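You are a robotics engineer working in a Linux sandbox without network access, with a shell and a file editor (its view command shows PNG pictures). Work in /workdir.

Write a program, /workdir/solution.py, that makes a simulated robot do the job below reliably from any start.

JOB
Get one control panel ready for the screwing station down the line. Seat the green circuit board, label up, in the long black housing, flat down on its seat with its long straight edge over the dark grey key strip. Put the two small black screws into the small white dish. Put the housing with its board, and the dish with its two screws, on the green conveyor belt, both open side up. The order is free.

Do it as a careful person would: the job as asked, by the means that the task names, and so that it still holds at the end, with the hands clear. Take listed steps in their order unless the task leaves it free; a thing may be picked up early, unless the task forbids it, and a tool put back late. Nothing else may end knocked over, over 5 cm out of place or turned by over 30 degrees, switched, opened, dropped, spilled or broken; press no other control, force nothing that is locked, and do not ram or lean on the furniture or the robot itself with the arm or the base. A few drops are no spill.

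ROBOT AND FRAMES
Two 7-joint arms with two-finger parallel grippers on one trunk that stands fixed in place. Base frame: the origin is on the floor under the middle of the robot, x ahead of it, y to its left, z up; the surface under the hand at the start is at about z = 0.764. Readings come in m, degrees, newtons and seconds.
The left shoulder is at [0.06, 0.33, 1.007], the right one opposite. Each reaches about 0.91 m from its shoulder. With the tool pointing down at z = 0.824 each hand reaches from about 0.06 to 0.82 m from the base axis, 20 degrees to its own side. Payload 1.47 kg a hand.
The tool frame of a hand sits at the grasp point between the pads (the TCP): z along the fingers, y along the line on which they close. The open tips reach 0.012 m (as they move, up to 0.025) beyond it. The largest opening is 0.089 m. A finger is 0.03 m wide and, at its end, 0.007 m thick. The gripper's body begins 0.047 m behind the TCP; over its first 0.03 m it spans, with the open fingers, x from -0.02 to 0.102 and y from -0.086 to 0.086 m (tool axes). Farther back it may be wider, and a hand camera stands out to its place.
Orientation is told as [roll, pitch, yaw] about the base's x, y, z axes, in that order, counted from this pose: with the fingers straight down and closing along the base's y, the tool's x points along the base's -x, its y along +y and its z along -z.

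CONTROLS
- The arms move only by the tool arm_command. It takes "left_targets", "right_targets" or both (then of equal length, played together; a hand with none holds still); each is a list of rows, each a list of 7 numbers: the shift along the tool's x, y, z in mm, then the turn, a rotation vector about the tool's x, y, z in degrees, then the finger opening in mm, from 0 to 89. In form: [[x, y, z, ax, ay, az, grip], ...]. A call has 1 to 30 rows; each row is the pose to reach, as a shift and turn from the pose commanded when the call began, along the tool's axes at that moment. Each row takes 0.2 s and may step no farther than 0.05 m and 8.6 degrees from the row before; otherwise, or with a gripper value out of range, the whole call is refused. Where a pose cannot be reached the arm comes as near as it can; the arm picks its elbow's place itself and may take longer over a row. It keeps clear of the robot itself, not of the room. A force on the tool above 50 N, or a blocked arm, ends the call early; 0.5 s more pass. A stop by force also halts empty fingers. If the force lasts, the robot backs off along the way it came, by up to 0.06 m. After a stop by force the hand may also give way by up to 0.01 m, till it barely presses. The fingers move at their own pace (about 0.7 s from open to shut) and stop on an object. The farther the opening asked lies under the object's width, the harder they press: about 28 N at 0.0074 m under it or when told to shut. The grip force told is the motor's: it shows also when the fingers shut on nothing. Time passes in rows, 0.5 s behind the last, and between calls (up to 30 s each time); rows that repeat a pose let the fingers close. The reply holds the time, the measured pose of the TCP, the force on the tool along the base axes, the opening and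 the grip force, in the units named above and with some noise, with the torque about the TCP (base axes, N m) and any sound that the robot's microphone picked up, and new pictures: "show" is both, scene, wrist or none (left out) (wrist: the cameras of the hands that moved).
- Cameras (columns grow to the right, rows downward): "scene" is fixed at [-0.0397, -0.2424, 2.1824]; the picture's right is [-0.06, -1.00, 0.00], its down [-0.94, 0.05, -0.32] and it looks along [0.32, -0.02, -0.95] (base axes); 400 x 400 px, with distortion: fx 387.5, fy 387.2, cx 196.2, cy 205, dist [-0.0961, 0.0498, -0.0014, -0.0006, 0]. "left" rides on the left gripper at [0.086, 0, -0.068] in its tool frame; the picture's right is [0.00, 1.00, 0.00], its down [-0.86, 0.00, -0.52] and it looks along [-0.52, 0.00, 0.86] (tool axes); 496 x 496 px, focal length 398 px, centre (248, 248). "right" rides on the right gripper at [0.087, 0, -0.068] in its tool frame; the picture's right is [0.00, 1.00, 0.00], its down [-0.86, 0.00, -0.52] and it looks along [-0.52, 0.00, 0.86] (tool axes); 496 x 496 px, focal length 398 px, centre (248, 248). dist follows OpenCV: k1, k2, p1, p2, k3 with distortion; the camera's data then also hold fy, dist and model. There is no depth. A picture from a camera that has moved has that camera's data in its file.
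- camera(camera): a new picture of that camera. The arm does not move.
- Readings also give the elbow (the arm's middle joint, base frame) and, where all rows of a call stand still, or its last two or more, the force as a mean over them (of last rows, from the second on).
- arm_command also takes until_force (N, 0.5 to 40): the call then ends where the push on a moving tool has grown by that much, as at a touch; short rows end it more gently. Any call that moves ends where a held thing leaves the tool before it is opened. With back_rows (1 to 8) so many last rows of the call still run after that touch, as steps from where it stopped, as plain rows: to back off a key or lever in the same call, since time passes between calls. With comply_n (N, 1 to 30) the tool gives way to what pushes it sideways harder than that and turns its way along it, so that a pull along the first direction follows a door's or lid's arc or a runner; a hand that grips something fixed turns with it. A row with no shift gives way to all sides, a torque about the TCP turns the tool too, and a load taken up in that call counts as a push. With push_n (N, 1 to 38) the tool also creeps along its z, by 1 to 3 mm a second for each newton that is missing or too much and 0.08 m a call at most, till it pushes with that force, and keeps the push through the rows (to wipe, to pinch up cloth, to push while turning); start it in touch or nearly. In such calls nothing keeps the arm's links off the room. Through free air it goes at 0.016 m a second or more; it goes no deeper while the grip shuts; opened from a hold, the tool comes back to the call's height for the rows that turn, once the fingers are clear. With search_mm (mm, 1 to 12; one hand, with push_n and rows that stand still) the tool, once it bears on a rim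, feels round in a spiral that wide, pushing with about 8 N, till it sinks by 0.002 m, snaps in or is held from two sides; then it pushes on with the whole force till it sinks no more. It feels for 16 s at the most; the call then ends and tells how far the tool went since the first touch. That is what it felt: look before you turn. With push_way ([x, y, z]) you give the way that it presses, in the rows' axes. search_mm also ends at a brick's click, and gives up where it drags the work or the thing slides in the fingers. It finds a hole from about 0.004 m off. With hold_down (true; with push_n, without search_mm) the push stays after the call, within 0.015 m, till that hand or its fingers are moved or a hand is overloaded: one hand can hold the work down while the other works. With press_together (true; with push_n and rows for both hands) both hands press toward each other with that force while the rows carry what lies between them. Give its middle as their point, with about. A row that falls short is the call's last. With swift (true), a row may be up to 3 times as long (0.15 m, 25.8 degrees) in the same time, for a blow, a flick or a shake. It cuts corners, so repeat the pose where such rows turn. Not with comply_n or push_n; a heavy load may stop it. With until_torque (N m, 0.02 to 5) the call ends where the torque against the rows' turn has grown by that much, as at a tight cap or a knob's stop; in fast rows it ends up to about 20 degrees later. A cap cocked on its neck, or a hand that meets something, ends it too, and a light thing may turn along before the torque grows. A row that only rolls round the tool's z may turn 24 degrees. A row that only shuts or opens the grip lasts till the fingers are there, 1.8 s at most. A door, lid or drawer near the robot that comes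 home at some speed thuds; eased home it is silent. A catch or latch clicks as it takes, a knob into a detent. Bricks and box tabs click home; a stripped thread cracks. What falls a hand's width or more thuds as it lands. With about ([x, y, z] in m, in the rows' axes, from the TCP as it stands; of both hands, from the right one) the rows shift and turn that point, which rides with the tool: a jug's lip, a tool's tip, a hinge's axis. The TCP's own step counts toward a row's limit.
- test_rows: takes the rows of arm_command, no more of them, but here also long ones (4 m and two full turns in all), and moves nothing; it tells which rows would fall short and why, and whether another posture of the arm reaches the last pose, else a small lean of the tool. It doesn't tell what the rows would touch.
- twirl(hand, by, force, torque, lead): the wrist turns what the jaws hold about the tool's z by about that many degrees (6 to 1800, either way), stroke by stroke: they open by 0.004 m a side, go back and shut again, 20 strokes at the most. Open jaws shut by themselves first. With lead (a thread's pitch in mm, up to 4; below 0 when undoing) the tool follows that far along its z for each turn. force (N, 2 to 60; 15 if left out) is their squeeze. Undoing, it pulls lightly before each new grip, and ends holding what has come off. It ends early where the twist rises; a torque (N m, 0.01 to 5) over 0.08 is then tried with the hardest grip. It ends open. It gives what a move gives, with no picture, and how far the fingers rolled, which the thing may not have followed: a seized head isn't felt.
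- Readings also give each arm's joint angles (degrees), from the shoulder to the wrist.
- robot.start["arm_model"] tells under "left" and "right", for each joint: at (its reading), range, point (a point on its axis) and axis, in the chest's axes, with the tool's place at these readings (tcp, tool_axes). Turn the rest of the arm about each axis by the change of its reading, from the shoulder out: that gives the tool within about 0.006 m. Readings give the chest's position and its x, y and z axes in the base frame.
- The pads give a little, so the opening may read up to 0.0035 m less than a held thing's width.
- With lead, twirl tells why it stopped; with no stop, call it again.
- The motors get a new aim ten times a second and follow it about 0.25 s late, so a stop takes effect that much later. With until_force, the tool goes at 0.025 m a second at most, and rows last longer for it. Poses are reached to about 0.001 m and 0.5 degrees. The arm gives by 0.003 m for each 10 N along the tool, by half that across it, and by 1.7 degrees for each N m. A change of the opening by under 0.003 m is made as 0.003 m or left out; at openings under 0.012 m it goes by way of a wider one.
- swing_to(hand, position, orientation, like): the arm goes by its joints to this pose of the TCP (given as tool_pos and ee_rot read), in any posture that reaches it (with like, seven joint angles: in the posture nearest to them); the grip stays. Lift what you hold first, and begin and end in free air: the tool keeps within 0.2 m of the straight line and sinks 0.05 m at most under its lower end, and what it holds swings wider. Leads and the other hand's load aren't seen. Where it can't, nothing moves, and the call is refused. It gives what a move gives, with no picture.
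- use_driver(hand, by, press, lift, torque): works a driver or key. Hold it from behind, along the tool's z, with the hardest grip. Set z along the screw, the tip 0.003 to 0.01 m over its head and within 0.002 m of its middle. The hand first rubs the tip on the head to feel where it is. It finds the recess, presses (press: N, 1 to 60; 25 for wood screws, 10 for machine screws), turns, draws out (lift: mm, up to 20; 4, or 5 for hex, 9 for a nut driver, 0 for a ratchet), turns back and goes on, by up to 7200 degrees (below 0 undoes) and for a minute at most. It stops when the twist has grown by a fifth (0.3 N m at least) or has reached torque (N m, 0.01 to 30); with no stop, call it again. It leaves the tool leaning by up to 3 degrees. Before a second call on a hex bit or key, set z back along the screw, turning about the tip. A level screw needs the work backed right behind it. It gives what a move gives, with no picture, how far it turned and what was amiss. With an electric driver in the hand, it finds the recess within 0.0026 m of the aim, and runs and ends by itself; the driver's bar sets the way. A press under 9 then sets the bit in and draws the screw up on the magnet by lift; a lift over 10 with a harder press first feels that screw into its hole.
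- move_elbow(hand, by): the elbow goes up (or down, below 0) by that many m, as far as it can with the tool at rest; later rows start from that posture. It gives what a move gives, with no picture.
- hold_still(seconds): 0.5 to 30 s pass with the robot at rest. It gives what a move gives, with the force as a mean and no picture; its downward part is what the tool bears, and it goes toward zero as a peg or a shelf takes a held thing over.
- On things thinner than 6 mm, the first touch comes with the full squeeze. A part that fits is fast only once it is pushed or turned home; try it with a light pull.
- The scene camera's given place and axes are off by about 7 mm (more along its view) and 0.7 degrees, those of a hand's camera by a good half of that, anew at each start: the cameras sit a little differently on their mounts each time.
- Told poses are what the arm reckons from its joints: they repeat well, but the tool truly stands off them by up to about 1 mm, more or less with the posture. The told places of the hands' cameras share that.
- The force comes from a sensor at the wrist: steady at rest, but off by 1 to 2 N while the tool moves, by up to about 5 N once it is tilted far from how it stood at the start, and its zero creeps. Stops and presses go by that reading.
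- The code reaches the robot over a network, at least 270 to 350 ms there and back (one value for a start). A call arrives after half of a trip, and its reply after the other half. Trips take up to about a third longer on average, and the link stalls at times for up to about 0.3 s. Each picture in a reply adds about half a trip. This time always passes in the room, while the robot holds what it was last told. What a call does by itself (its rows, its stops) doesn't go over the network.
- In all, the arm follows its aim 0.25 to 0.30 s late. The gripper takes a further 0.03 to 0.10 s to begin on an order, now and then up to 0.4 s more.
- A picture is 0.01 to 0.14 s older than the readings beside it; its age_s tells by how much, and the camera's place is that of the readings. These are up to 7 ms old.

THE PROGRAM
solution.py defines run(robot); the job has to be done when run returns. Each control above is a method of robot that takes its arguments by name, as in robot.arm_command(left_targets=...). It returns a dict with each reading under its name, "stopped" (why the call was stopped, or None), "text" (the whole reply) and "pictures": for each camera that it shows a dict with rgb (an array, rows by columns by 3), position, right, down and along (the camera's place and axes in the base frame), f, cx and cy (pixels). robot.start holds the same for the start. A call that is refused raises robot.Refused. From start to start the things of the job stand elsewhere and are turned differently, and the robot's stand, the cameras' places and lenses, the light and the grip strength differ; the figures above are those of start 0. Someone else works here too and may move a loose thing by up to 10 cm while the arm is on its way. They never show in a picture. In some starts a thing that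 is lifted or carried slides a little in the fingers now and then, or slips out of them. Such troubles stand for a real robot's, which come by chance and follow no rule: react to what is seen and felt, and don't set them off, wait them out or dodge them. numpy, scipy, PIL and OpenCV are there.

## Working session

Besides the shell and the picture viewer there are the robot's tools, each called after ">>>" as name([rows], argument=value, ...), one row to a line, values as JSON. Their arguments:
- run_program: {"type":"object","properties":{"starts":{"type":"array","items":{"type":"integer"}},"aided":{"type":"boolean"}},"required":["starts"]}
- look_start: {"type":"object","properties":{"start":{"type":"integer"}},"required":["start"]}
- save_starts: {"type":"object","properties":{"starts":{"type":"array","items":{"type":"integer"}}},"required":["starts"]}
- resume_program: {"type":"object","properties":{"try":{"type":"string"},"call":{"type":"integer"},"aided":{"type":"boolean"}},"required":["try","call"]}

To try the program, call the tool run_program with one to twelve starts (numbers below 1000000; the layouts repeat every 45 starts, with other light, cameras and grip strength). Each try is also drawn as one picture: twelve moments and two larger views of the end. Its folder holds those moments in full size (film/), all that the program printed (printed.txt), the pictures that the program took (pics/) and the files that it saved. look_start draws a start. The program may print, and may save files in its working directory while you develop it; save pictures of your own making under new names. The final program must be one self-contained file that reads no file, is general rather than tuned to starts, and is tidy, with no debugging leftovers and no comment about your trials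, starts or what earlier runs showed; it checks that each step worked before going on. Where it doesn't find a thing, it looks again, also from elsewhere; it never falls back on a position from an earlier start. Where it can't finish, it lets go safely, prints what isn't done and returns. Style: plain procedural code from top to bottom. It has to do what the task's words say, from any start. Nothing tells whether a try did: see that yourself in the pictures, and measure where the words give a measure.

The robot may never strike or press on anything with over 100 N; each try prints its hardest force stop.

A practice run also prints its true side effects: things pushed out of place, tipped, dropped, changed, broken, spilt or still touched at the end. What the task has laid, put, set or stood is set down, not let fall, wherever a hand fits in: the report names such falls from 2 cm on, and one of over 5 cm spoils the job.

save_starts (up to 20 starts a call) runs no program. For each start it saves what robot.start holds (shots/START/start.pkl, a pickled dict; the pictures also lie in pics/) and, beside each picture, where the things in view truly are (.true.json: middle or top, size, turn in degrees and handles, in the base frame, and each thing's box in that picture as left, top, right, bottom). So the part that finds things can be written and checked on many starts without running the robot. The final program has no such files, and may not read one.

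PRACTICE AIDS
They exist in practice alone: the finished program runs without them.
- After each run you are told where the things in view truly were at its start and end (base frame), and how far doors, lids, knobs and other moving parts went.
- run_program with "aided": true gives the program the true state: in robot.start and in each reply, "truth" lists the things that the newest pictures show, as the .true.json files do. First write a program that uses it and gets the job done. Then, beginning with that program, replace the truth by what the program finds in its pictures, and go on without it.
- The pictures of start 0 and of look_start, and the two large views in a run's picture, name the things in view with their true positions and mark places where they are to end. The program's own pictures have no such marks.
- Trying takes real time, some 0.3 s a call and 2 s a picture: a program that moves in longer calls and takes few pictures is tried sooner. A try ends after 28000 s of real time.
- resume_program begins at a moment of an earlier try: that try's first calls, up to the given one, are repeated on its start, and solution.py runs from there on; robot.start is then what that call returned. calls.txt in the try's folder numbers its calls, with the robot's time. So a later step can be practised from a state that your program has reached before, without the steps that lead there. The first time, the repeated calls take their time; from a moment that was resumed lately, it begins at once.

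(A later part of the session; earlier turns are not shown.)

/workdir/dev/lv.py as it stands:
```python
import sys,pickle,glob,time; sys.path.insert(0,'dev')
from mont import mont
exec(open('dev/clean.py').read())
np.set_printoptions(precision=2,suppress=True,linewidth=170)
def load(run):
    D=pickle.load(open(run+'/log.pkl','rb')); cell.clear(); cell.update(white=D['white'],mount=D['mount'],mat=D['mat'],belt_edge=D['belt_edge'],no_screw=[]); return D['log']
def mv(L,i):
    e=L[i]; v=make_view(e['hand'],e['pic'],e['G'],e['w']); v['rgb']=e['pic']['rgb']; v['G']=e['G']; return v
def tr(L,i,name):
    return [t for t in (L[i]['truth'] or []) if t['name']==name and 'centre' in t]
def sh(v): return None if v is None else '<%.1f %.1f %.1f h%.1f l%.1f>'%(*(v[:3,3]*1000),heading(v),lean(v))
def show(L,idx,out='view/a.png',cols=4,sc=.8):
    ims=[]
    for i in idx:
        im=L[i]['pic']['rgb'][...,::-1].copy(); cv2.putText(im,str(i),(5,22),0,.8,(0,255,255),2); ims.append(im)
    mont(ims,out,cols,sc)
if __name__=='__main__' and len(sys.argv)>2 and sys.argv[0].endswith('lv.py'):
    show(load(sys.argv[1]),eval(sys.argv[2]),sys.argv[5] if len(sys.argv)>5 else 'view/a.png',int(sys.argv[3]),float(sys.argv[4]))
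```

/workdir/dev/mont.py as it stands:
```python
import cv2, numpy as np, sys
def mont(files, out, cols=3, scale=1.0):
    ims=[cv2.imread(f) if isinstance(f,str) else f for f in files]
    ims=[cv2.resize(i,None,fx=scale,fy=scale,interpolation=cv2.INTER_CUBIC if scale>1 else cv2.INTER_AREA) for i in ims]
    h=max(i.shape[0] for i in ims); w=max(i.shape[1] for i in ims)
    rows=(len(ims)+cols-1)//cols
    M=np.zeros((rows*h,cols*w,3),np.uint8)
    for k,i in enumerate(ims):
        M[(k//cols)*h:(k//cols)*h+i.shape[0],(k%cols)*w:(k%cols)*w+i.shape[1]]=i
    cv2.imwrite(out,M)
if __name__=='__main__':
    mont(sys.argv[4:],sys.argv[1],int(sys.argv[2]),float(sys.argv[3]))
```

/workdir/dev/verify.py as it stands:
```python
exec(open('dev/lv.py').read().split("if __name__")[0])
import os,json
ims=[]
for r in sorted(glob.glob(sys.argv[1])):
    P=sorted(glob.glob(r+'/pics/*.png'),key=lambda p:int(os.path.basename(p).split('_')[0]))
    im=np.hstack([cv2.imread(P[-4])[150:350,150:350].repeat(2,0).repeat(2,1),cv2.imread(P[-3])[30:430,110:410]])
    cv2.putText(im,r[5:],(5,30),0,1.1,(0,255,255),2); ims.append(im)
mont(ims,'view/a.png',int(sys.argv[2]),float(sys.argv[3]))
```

```bash
cd /workdir && cat dev/seq.py; ls runs/029_start1032/pics | head -80 | tr '\n' ' '; echo; sed -n 1,12p runs/029_start1032/calls.txt; cat runs/029_start1032/pics/$(ls runs/029_start1032/pics | grep json | sed -n 10p)
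```

```text
import sys,glob,os,cv2; sys.path.insert(0,'dev')
from mont import mont
ims=[]
for r,a,b in eval(sys.argv[1]):
    P=sorted(glob.glob(r+'/pics/*.png'),key=lambda p:int(os.path.basename(p).split('_')[0]))
    P=[p for p in P if not os.path.basename(p).startswith('000')]
    for i,p in list(enumerate(P))[a:b]:
        im=cv2.imread(p); cv2.putText(im,r[-4:]+' %d'%i,(5,50),0,1.7,(0,255,255),4); ims.append(im)
mont(ims,'view/a.png',int(sys.argv[2]),float(sys.argv[3]))
000_left.json 000_left.png 000_right.json 000_right.png 000_scene.json 000_scene.png 005_right.json 005_right.png 008_right.json 008_right.png 010_right.json 010_right.png 013_right.json 013_right.png 016_right.json 016_right.png 018_right.json 018_right.png 021_right.json 021_right.png 027_right.json 027_right.png 043_right.json 043_right.png 046_right.json 046_right.png 048_right.json 048_right.png 051_right.json 051_right.png 054_right.json 054_right.png 056_right.json 056_right.png 059_right.json 059_right.png 065_right.json 065_right.png 074_right.json 074_right.png 078_right.json 078_right.png 084_right.json 084_right.png 091_right.json 091_right.png 094_right.json 094_right.png 096_right.json 096_right.png 099_right.json 099_right.png 103_right.json 103_right.png 107_right.json 107_right.png 119_right.json 119_right.png 121_right.json 121_right.png 123_right.json 123_right.png 126_right.json 126_right.png 128_right.json 128_right.png 130_right.json 130_right.png 133_right.json 133_right.png 135_right.json 135_right.png 140_right.json 140_right.png 143_right.json 143_right.png 157_right.json 157_right.png 159_right.json 159_right.png 
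1 3.8 s swing_to
2 6.8 s swing_to
3 10.0 s swing_to
4 11.1 s arm_command
5 13.1 s swing_to
6 14.2 s arm_command
7 16.4 s swing_to
8 17.5 s arm_command
9 19.9 s swing_to
10 21.0 s arm_command
11 25.1 s swing_to
12 26.1 s arm_command
{"position": [0.4787, -0.1615, 1.0107], "right": [0.9976, -0.0702, 0.0032], "down": [-0.0669, -0.9366, 0.3439], "along": [-0.0211, -0.3433, -0.939], "f": 397.6, "cx": 248.0, "cy": 248.0, "age_s": 0.027}
```

```bash
cd /workdir && python dev/verify.py 'runs/030*' 4 0.5
```

```text
(no output)
```

View /workdir/view/a.png

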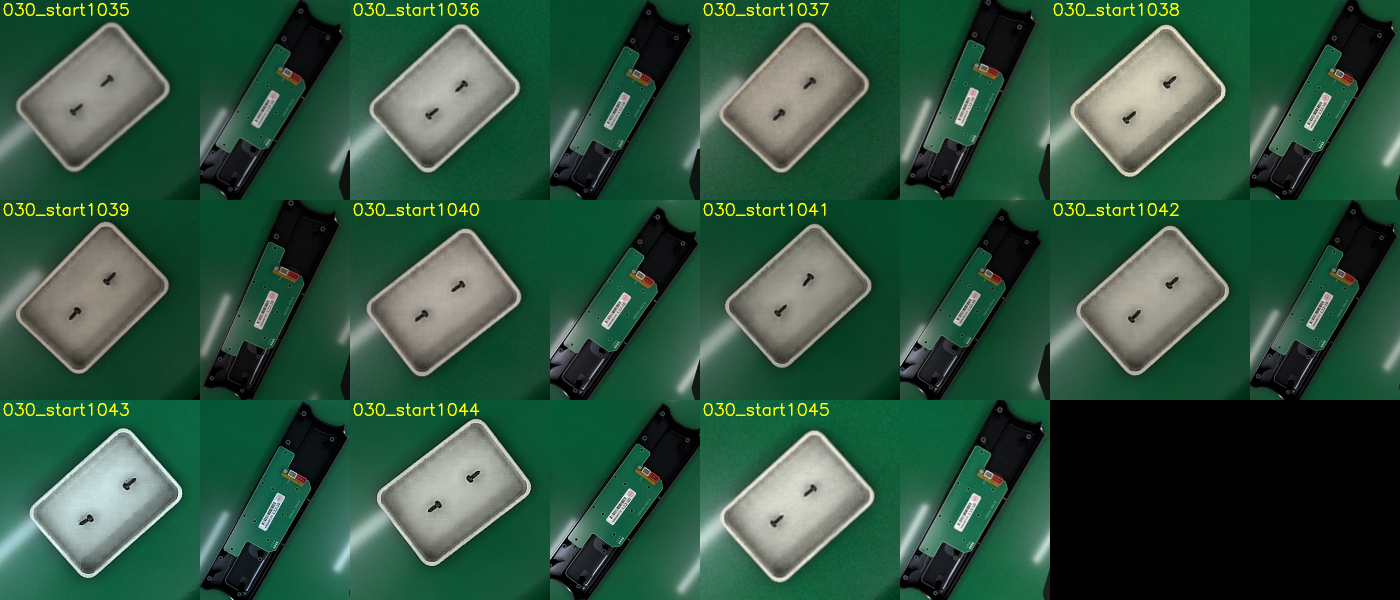

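```bash
cd /workdir && cat > dev/setb.py <<'EOF'
import sys,glob,os,json,cv2,numpy as np
sys.path.insert(0,'dev')
from mont import mont
from collections import Counter
cnt=Counter(); tries={}
ims=[]
for r in sorted(glob.glob('runs/02[789]_*')+glob.glob('runs/030_*')):
    L=[l.strip() for l in open(r+'/printed.txt') if l.strip()]
    assert L[-1].startswith('The panel'),r
    S=L[:-1]
    def kind(l):
        if 'left the tool' in l or 'slipped' in l: return 'slip'
        if 'get hold' in l: return 'empty'
        if 'not where' in l: return 'moved'
        return l
    for l in S: cnt[kind(l)]+=1; tries.setdefault(kind(l),set()).add(r[-4:])
    P=sorted(glob.glob(r+'/pics/*.png'),key=lambda p:int(os.path.basename(p).split('_')[0]))
    P=[p for p in P if not os.path.basename(p).startswith('000')]
    J=[json.load(open(p[:-3]+'json')) for p in P]
    first=np.array(J[0]['position'])
    re=[i for i in range(1,len(P)-1) if np.linalg.norm(np.array(J[i]['position'])-first)<0.07 and J[i]['position'][2]>1.08 and abs(J[i+1]['position'][1]-J[i]['position'][1]+0.22)<0.06]
    S2=[l for l in S]
    if S: print(r[-4:],[kind(l)[:8] for l in S],re)
    if len(re)==len(S):
        for l,i in zip(S,re):
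            if kind(l)=='slip':
                im=cv2.imread(P[i-1]); cv2.putText(im,r[-4:]+' %d'%i,(5,50),0,1.7,(0,255,255),4); ims.append(im)
print(cnt,{k:len(v) for k,v in tries.items()},len(ims))
mont(ims,'view/a.png',8,0.36)
EOF
python dev/setb.py
```

```text
1005 ['slip'] [24]
1008 ['slip', 'moved', 'slip', 'slip'] [22, 32, 42, 58]
1012 ['slip', 'slip'] [20, 30]
1013 ['moved'] [25]
1014 ['Setback:', 'Setback:'] [23, 34]
1015 ['slip', 'empty'] [8, 28]
1016 ['slip', 'slip'] [9, 33]
1018 ['slip'] [20]
1021 ['empty', 'slip'] [8, 28]
1022 ['slip', 'empty'] [20, 30]
1023 ['slip'] [9]
1024 ['slip'] [24]
1028 ['empty'] [20]
1032 ['slip', 'slip', 'slip'] [8, 25, 38]
1033 ['empty'] [20]
1034 ['moved', 'slip'] [25, 39]
1035 ['empty'] [8]
1037 ['empty', 'slip', 'slip'] [11, 22, 42]
1040 ['empty'] [8]
1041 ['moved'] [20]
1042 ['moved', 'slip'] [20, 30]
1043 ['slip'] [17]
1044 ['slip'] [29]
Counter({'slip': 23, 'empty': 8, 'moved': 5, 'Setback: it found no way there; nothing moved': 1, 'Setback: a screw is not in sight': 1}) {'slip': 16, 'moved': 5, 'Setback: it found no way there; nothing moved': 1, 'Setback: a screw is not in sight': 1, 'empty': 8} 23
```

View /workdir/view/a.png

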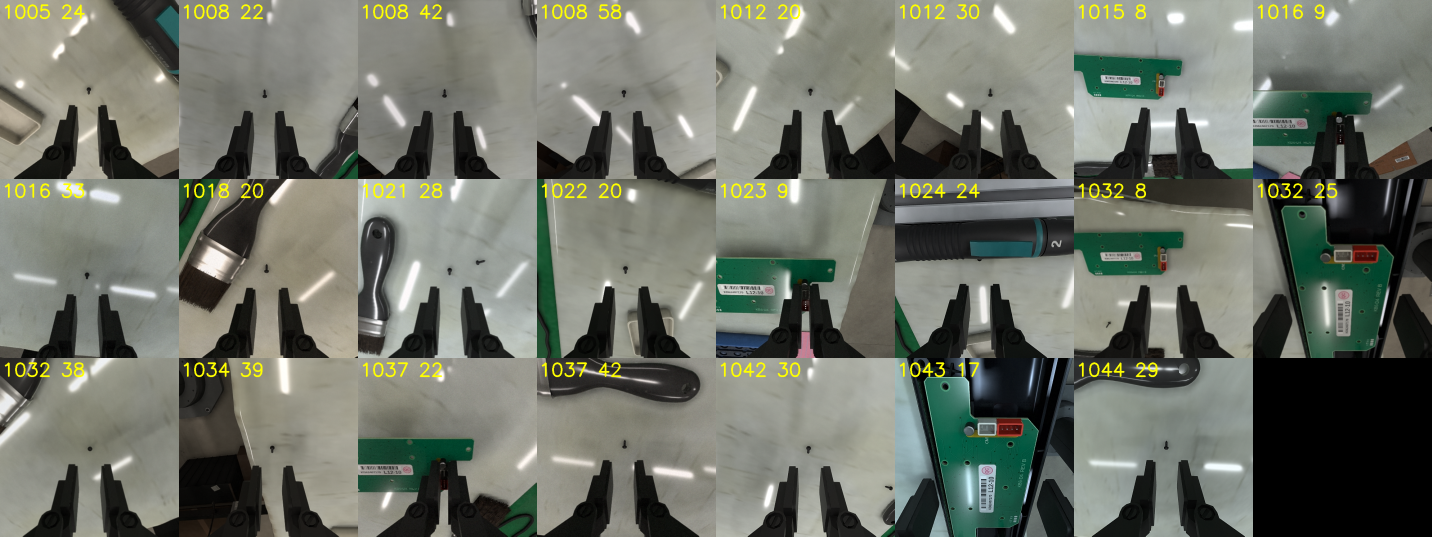

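```bash
cd /workdir && sed -n 88,112p runs/028_start1014/calls.txt; ls runs/028_start1014/pics | grep png | tr '\n' ' '; python dev/seq.py "[('runs/028_start1014',15,47)]" 11 0.27
```

```text
88 179.1 s swing_to
89 180.2 s arm_command
90 183.3 s swing_to
91 187.0 s swing_to
92 188.9 s arm_command
93 190.7 s swing_to
94 191.8 s arm_command
95 194.2 s swing_to
96 195.3 s arm_command
97 197.6 s swing_to
98 198.7 s arm_command
99 202.7 s swing_to
100 203.8 s arm_command
101 206.1 s swing_to
102 207.2 s arm_command
103 211.8 s swing_to
104 212.8 s arm_command
105 219.9 s swing_to
106 221.0 s arm_command
107 224.6 s swing_to
108 226.4 s arm_command
109 229.2 s swing_to
110 231.9 s arm_command
111 235.2 s swing_to
112 236.7 s arm_command
000_left.png 000_right.png 000_scene.png 005_right.png 008_right.png 010_right.png 013_right.png 016_right.png 018_right.png 021_right.png 027_right.png 036_right.png 039_right.png 045_right.png 052_right.png 055_right.png 058_right.png 061_right.png 066_right.png 070_right.png 085_right.png 087_right.png 092_right.png 100_right.png 111_right.png 114_right.png 118_right.png 121_right.png 123_right.png 125_right.png 128_right.png 130_right.png 132_right.png 135_right.png 137_right.png 143_left.png 159_right.png 162_right.png 165_right.png 167_right.png 169_right.png 172_right.png 174_right.png 176_right.png 179_right.png 181_right.png 185_right.png 193_right.png 203_right.png 205_right.png 209_right.png 225_right.png 227_right.png 229_right.png 231_right.png 
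```

View /workdir/view/a.png

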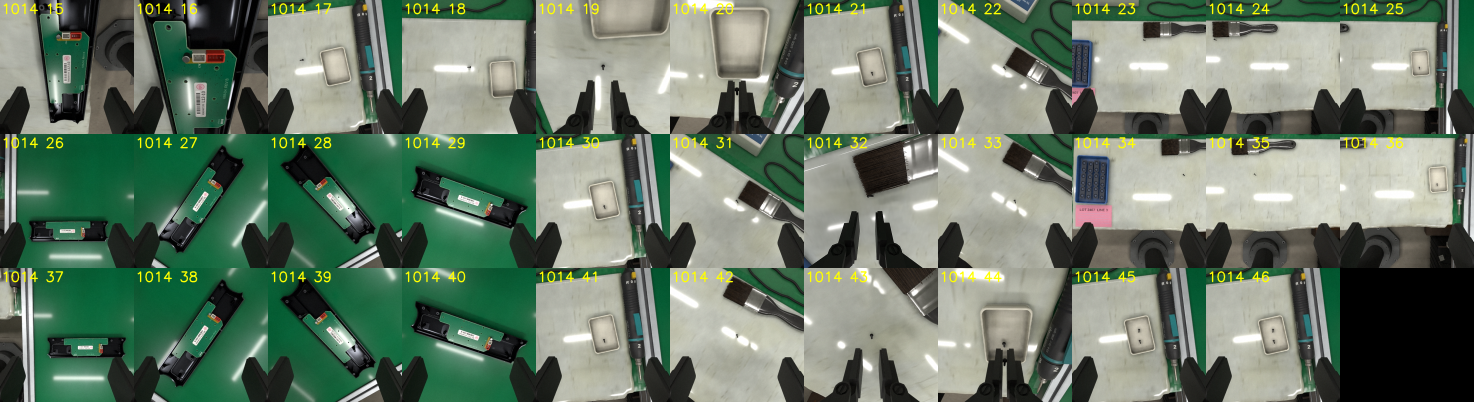

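```bash
cd /workdir && md5sum solution.py runs/02[789]_*/solution.py runs/030_*/solution.py | cut -d' ' -f1 | sort | uniq -c; grep -nE "open\(|pickle|imwrite|imread|truth|TODO|import os|np\.(save|load)" solution.py; python -c "import ast;ast.parse(open('solution.py').read());print('parses')"; grep -n "print(" solution.py
```

```text
     46 c826d3e06f358ce950f4d6c97bf68ec9
parses
139:def board_print(x, y):
154:    return np.where(edge < 0, np.where(board_print(x, y) < 0, -2.5, 1.0), -1.0 * (edge < 10))
773:            print("On the way back:", trouble)
1218:        print("Setback:", trouble)
1235:    print("Not done: " + "; ".join(undone) if undone else "The panel and its screws are on the belt.")
```

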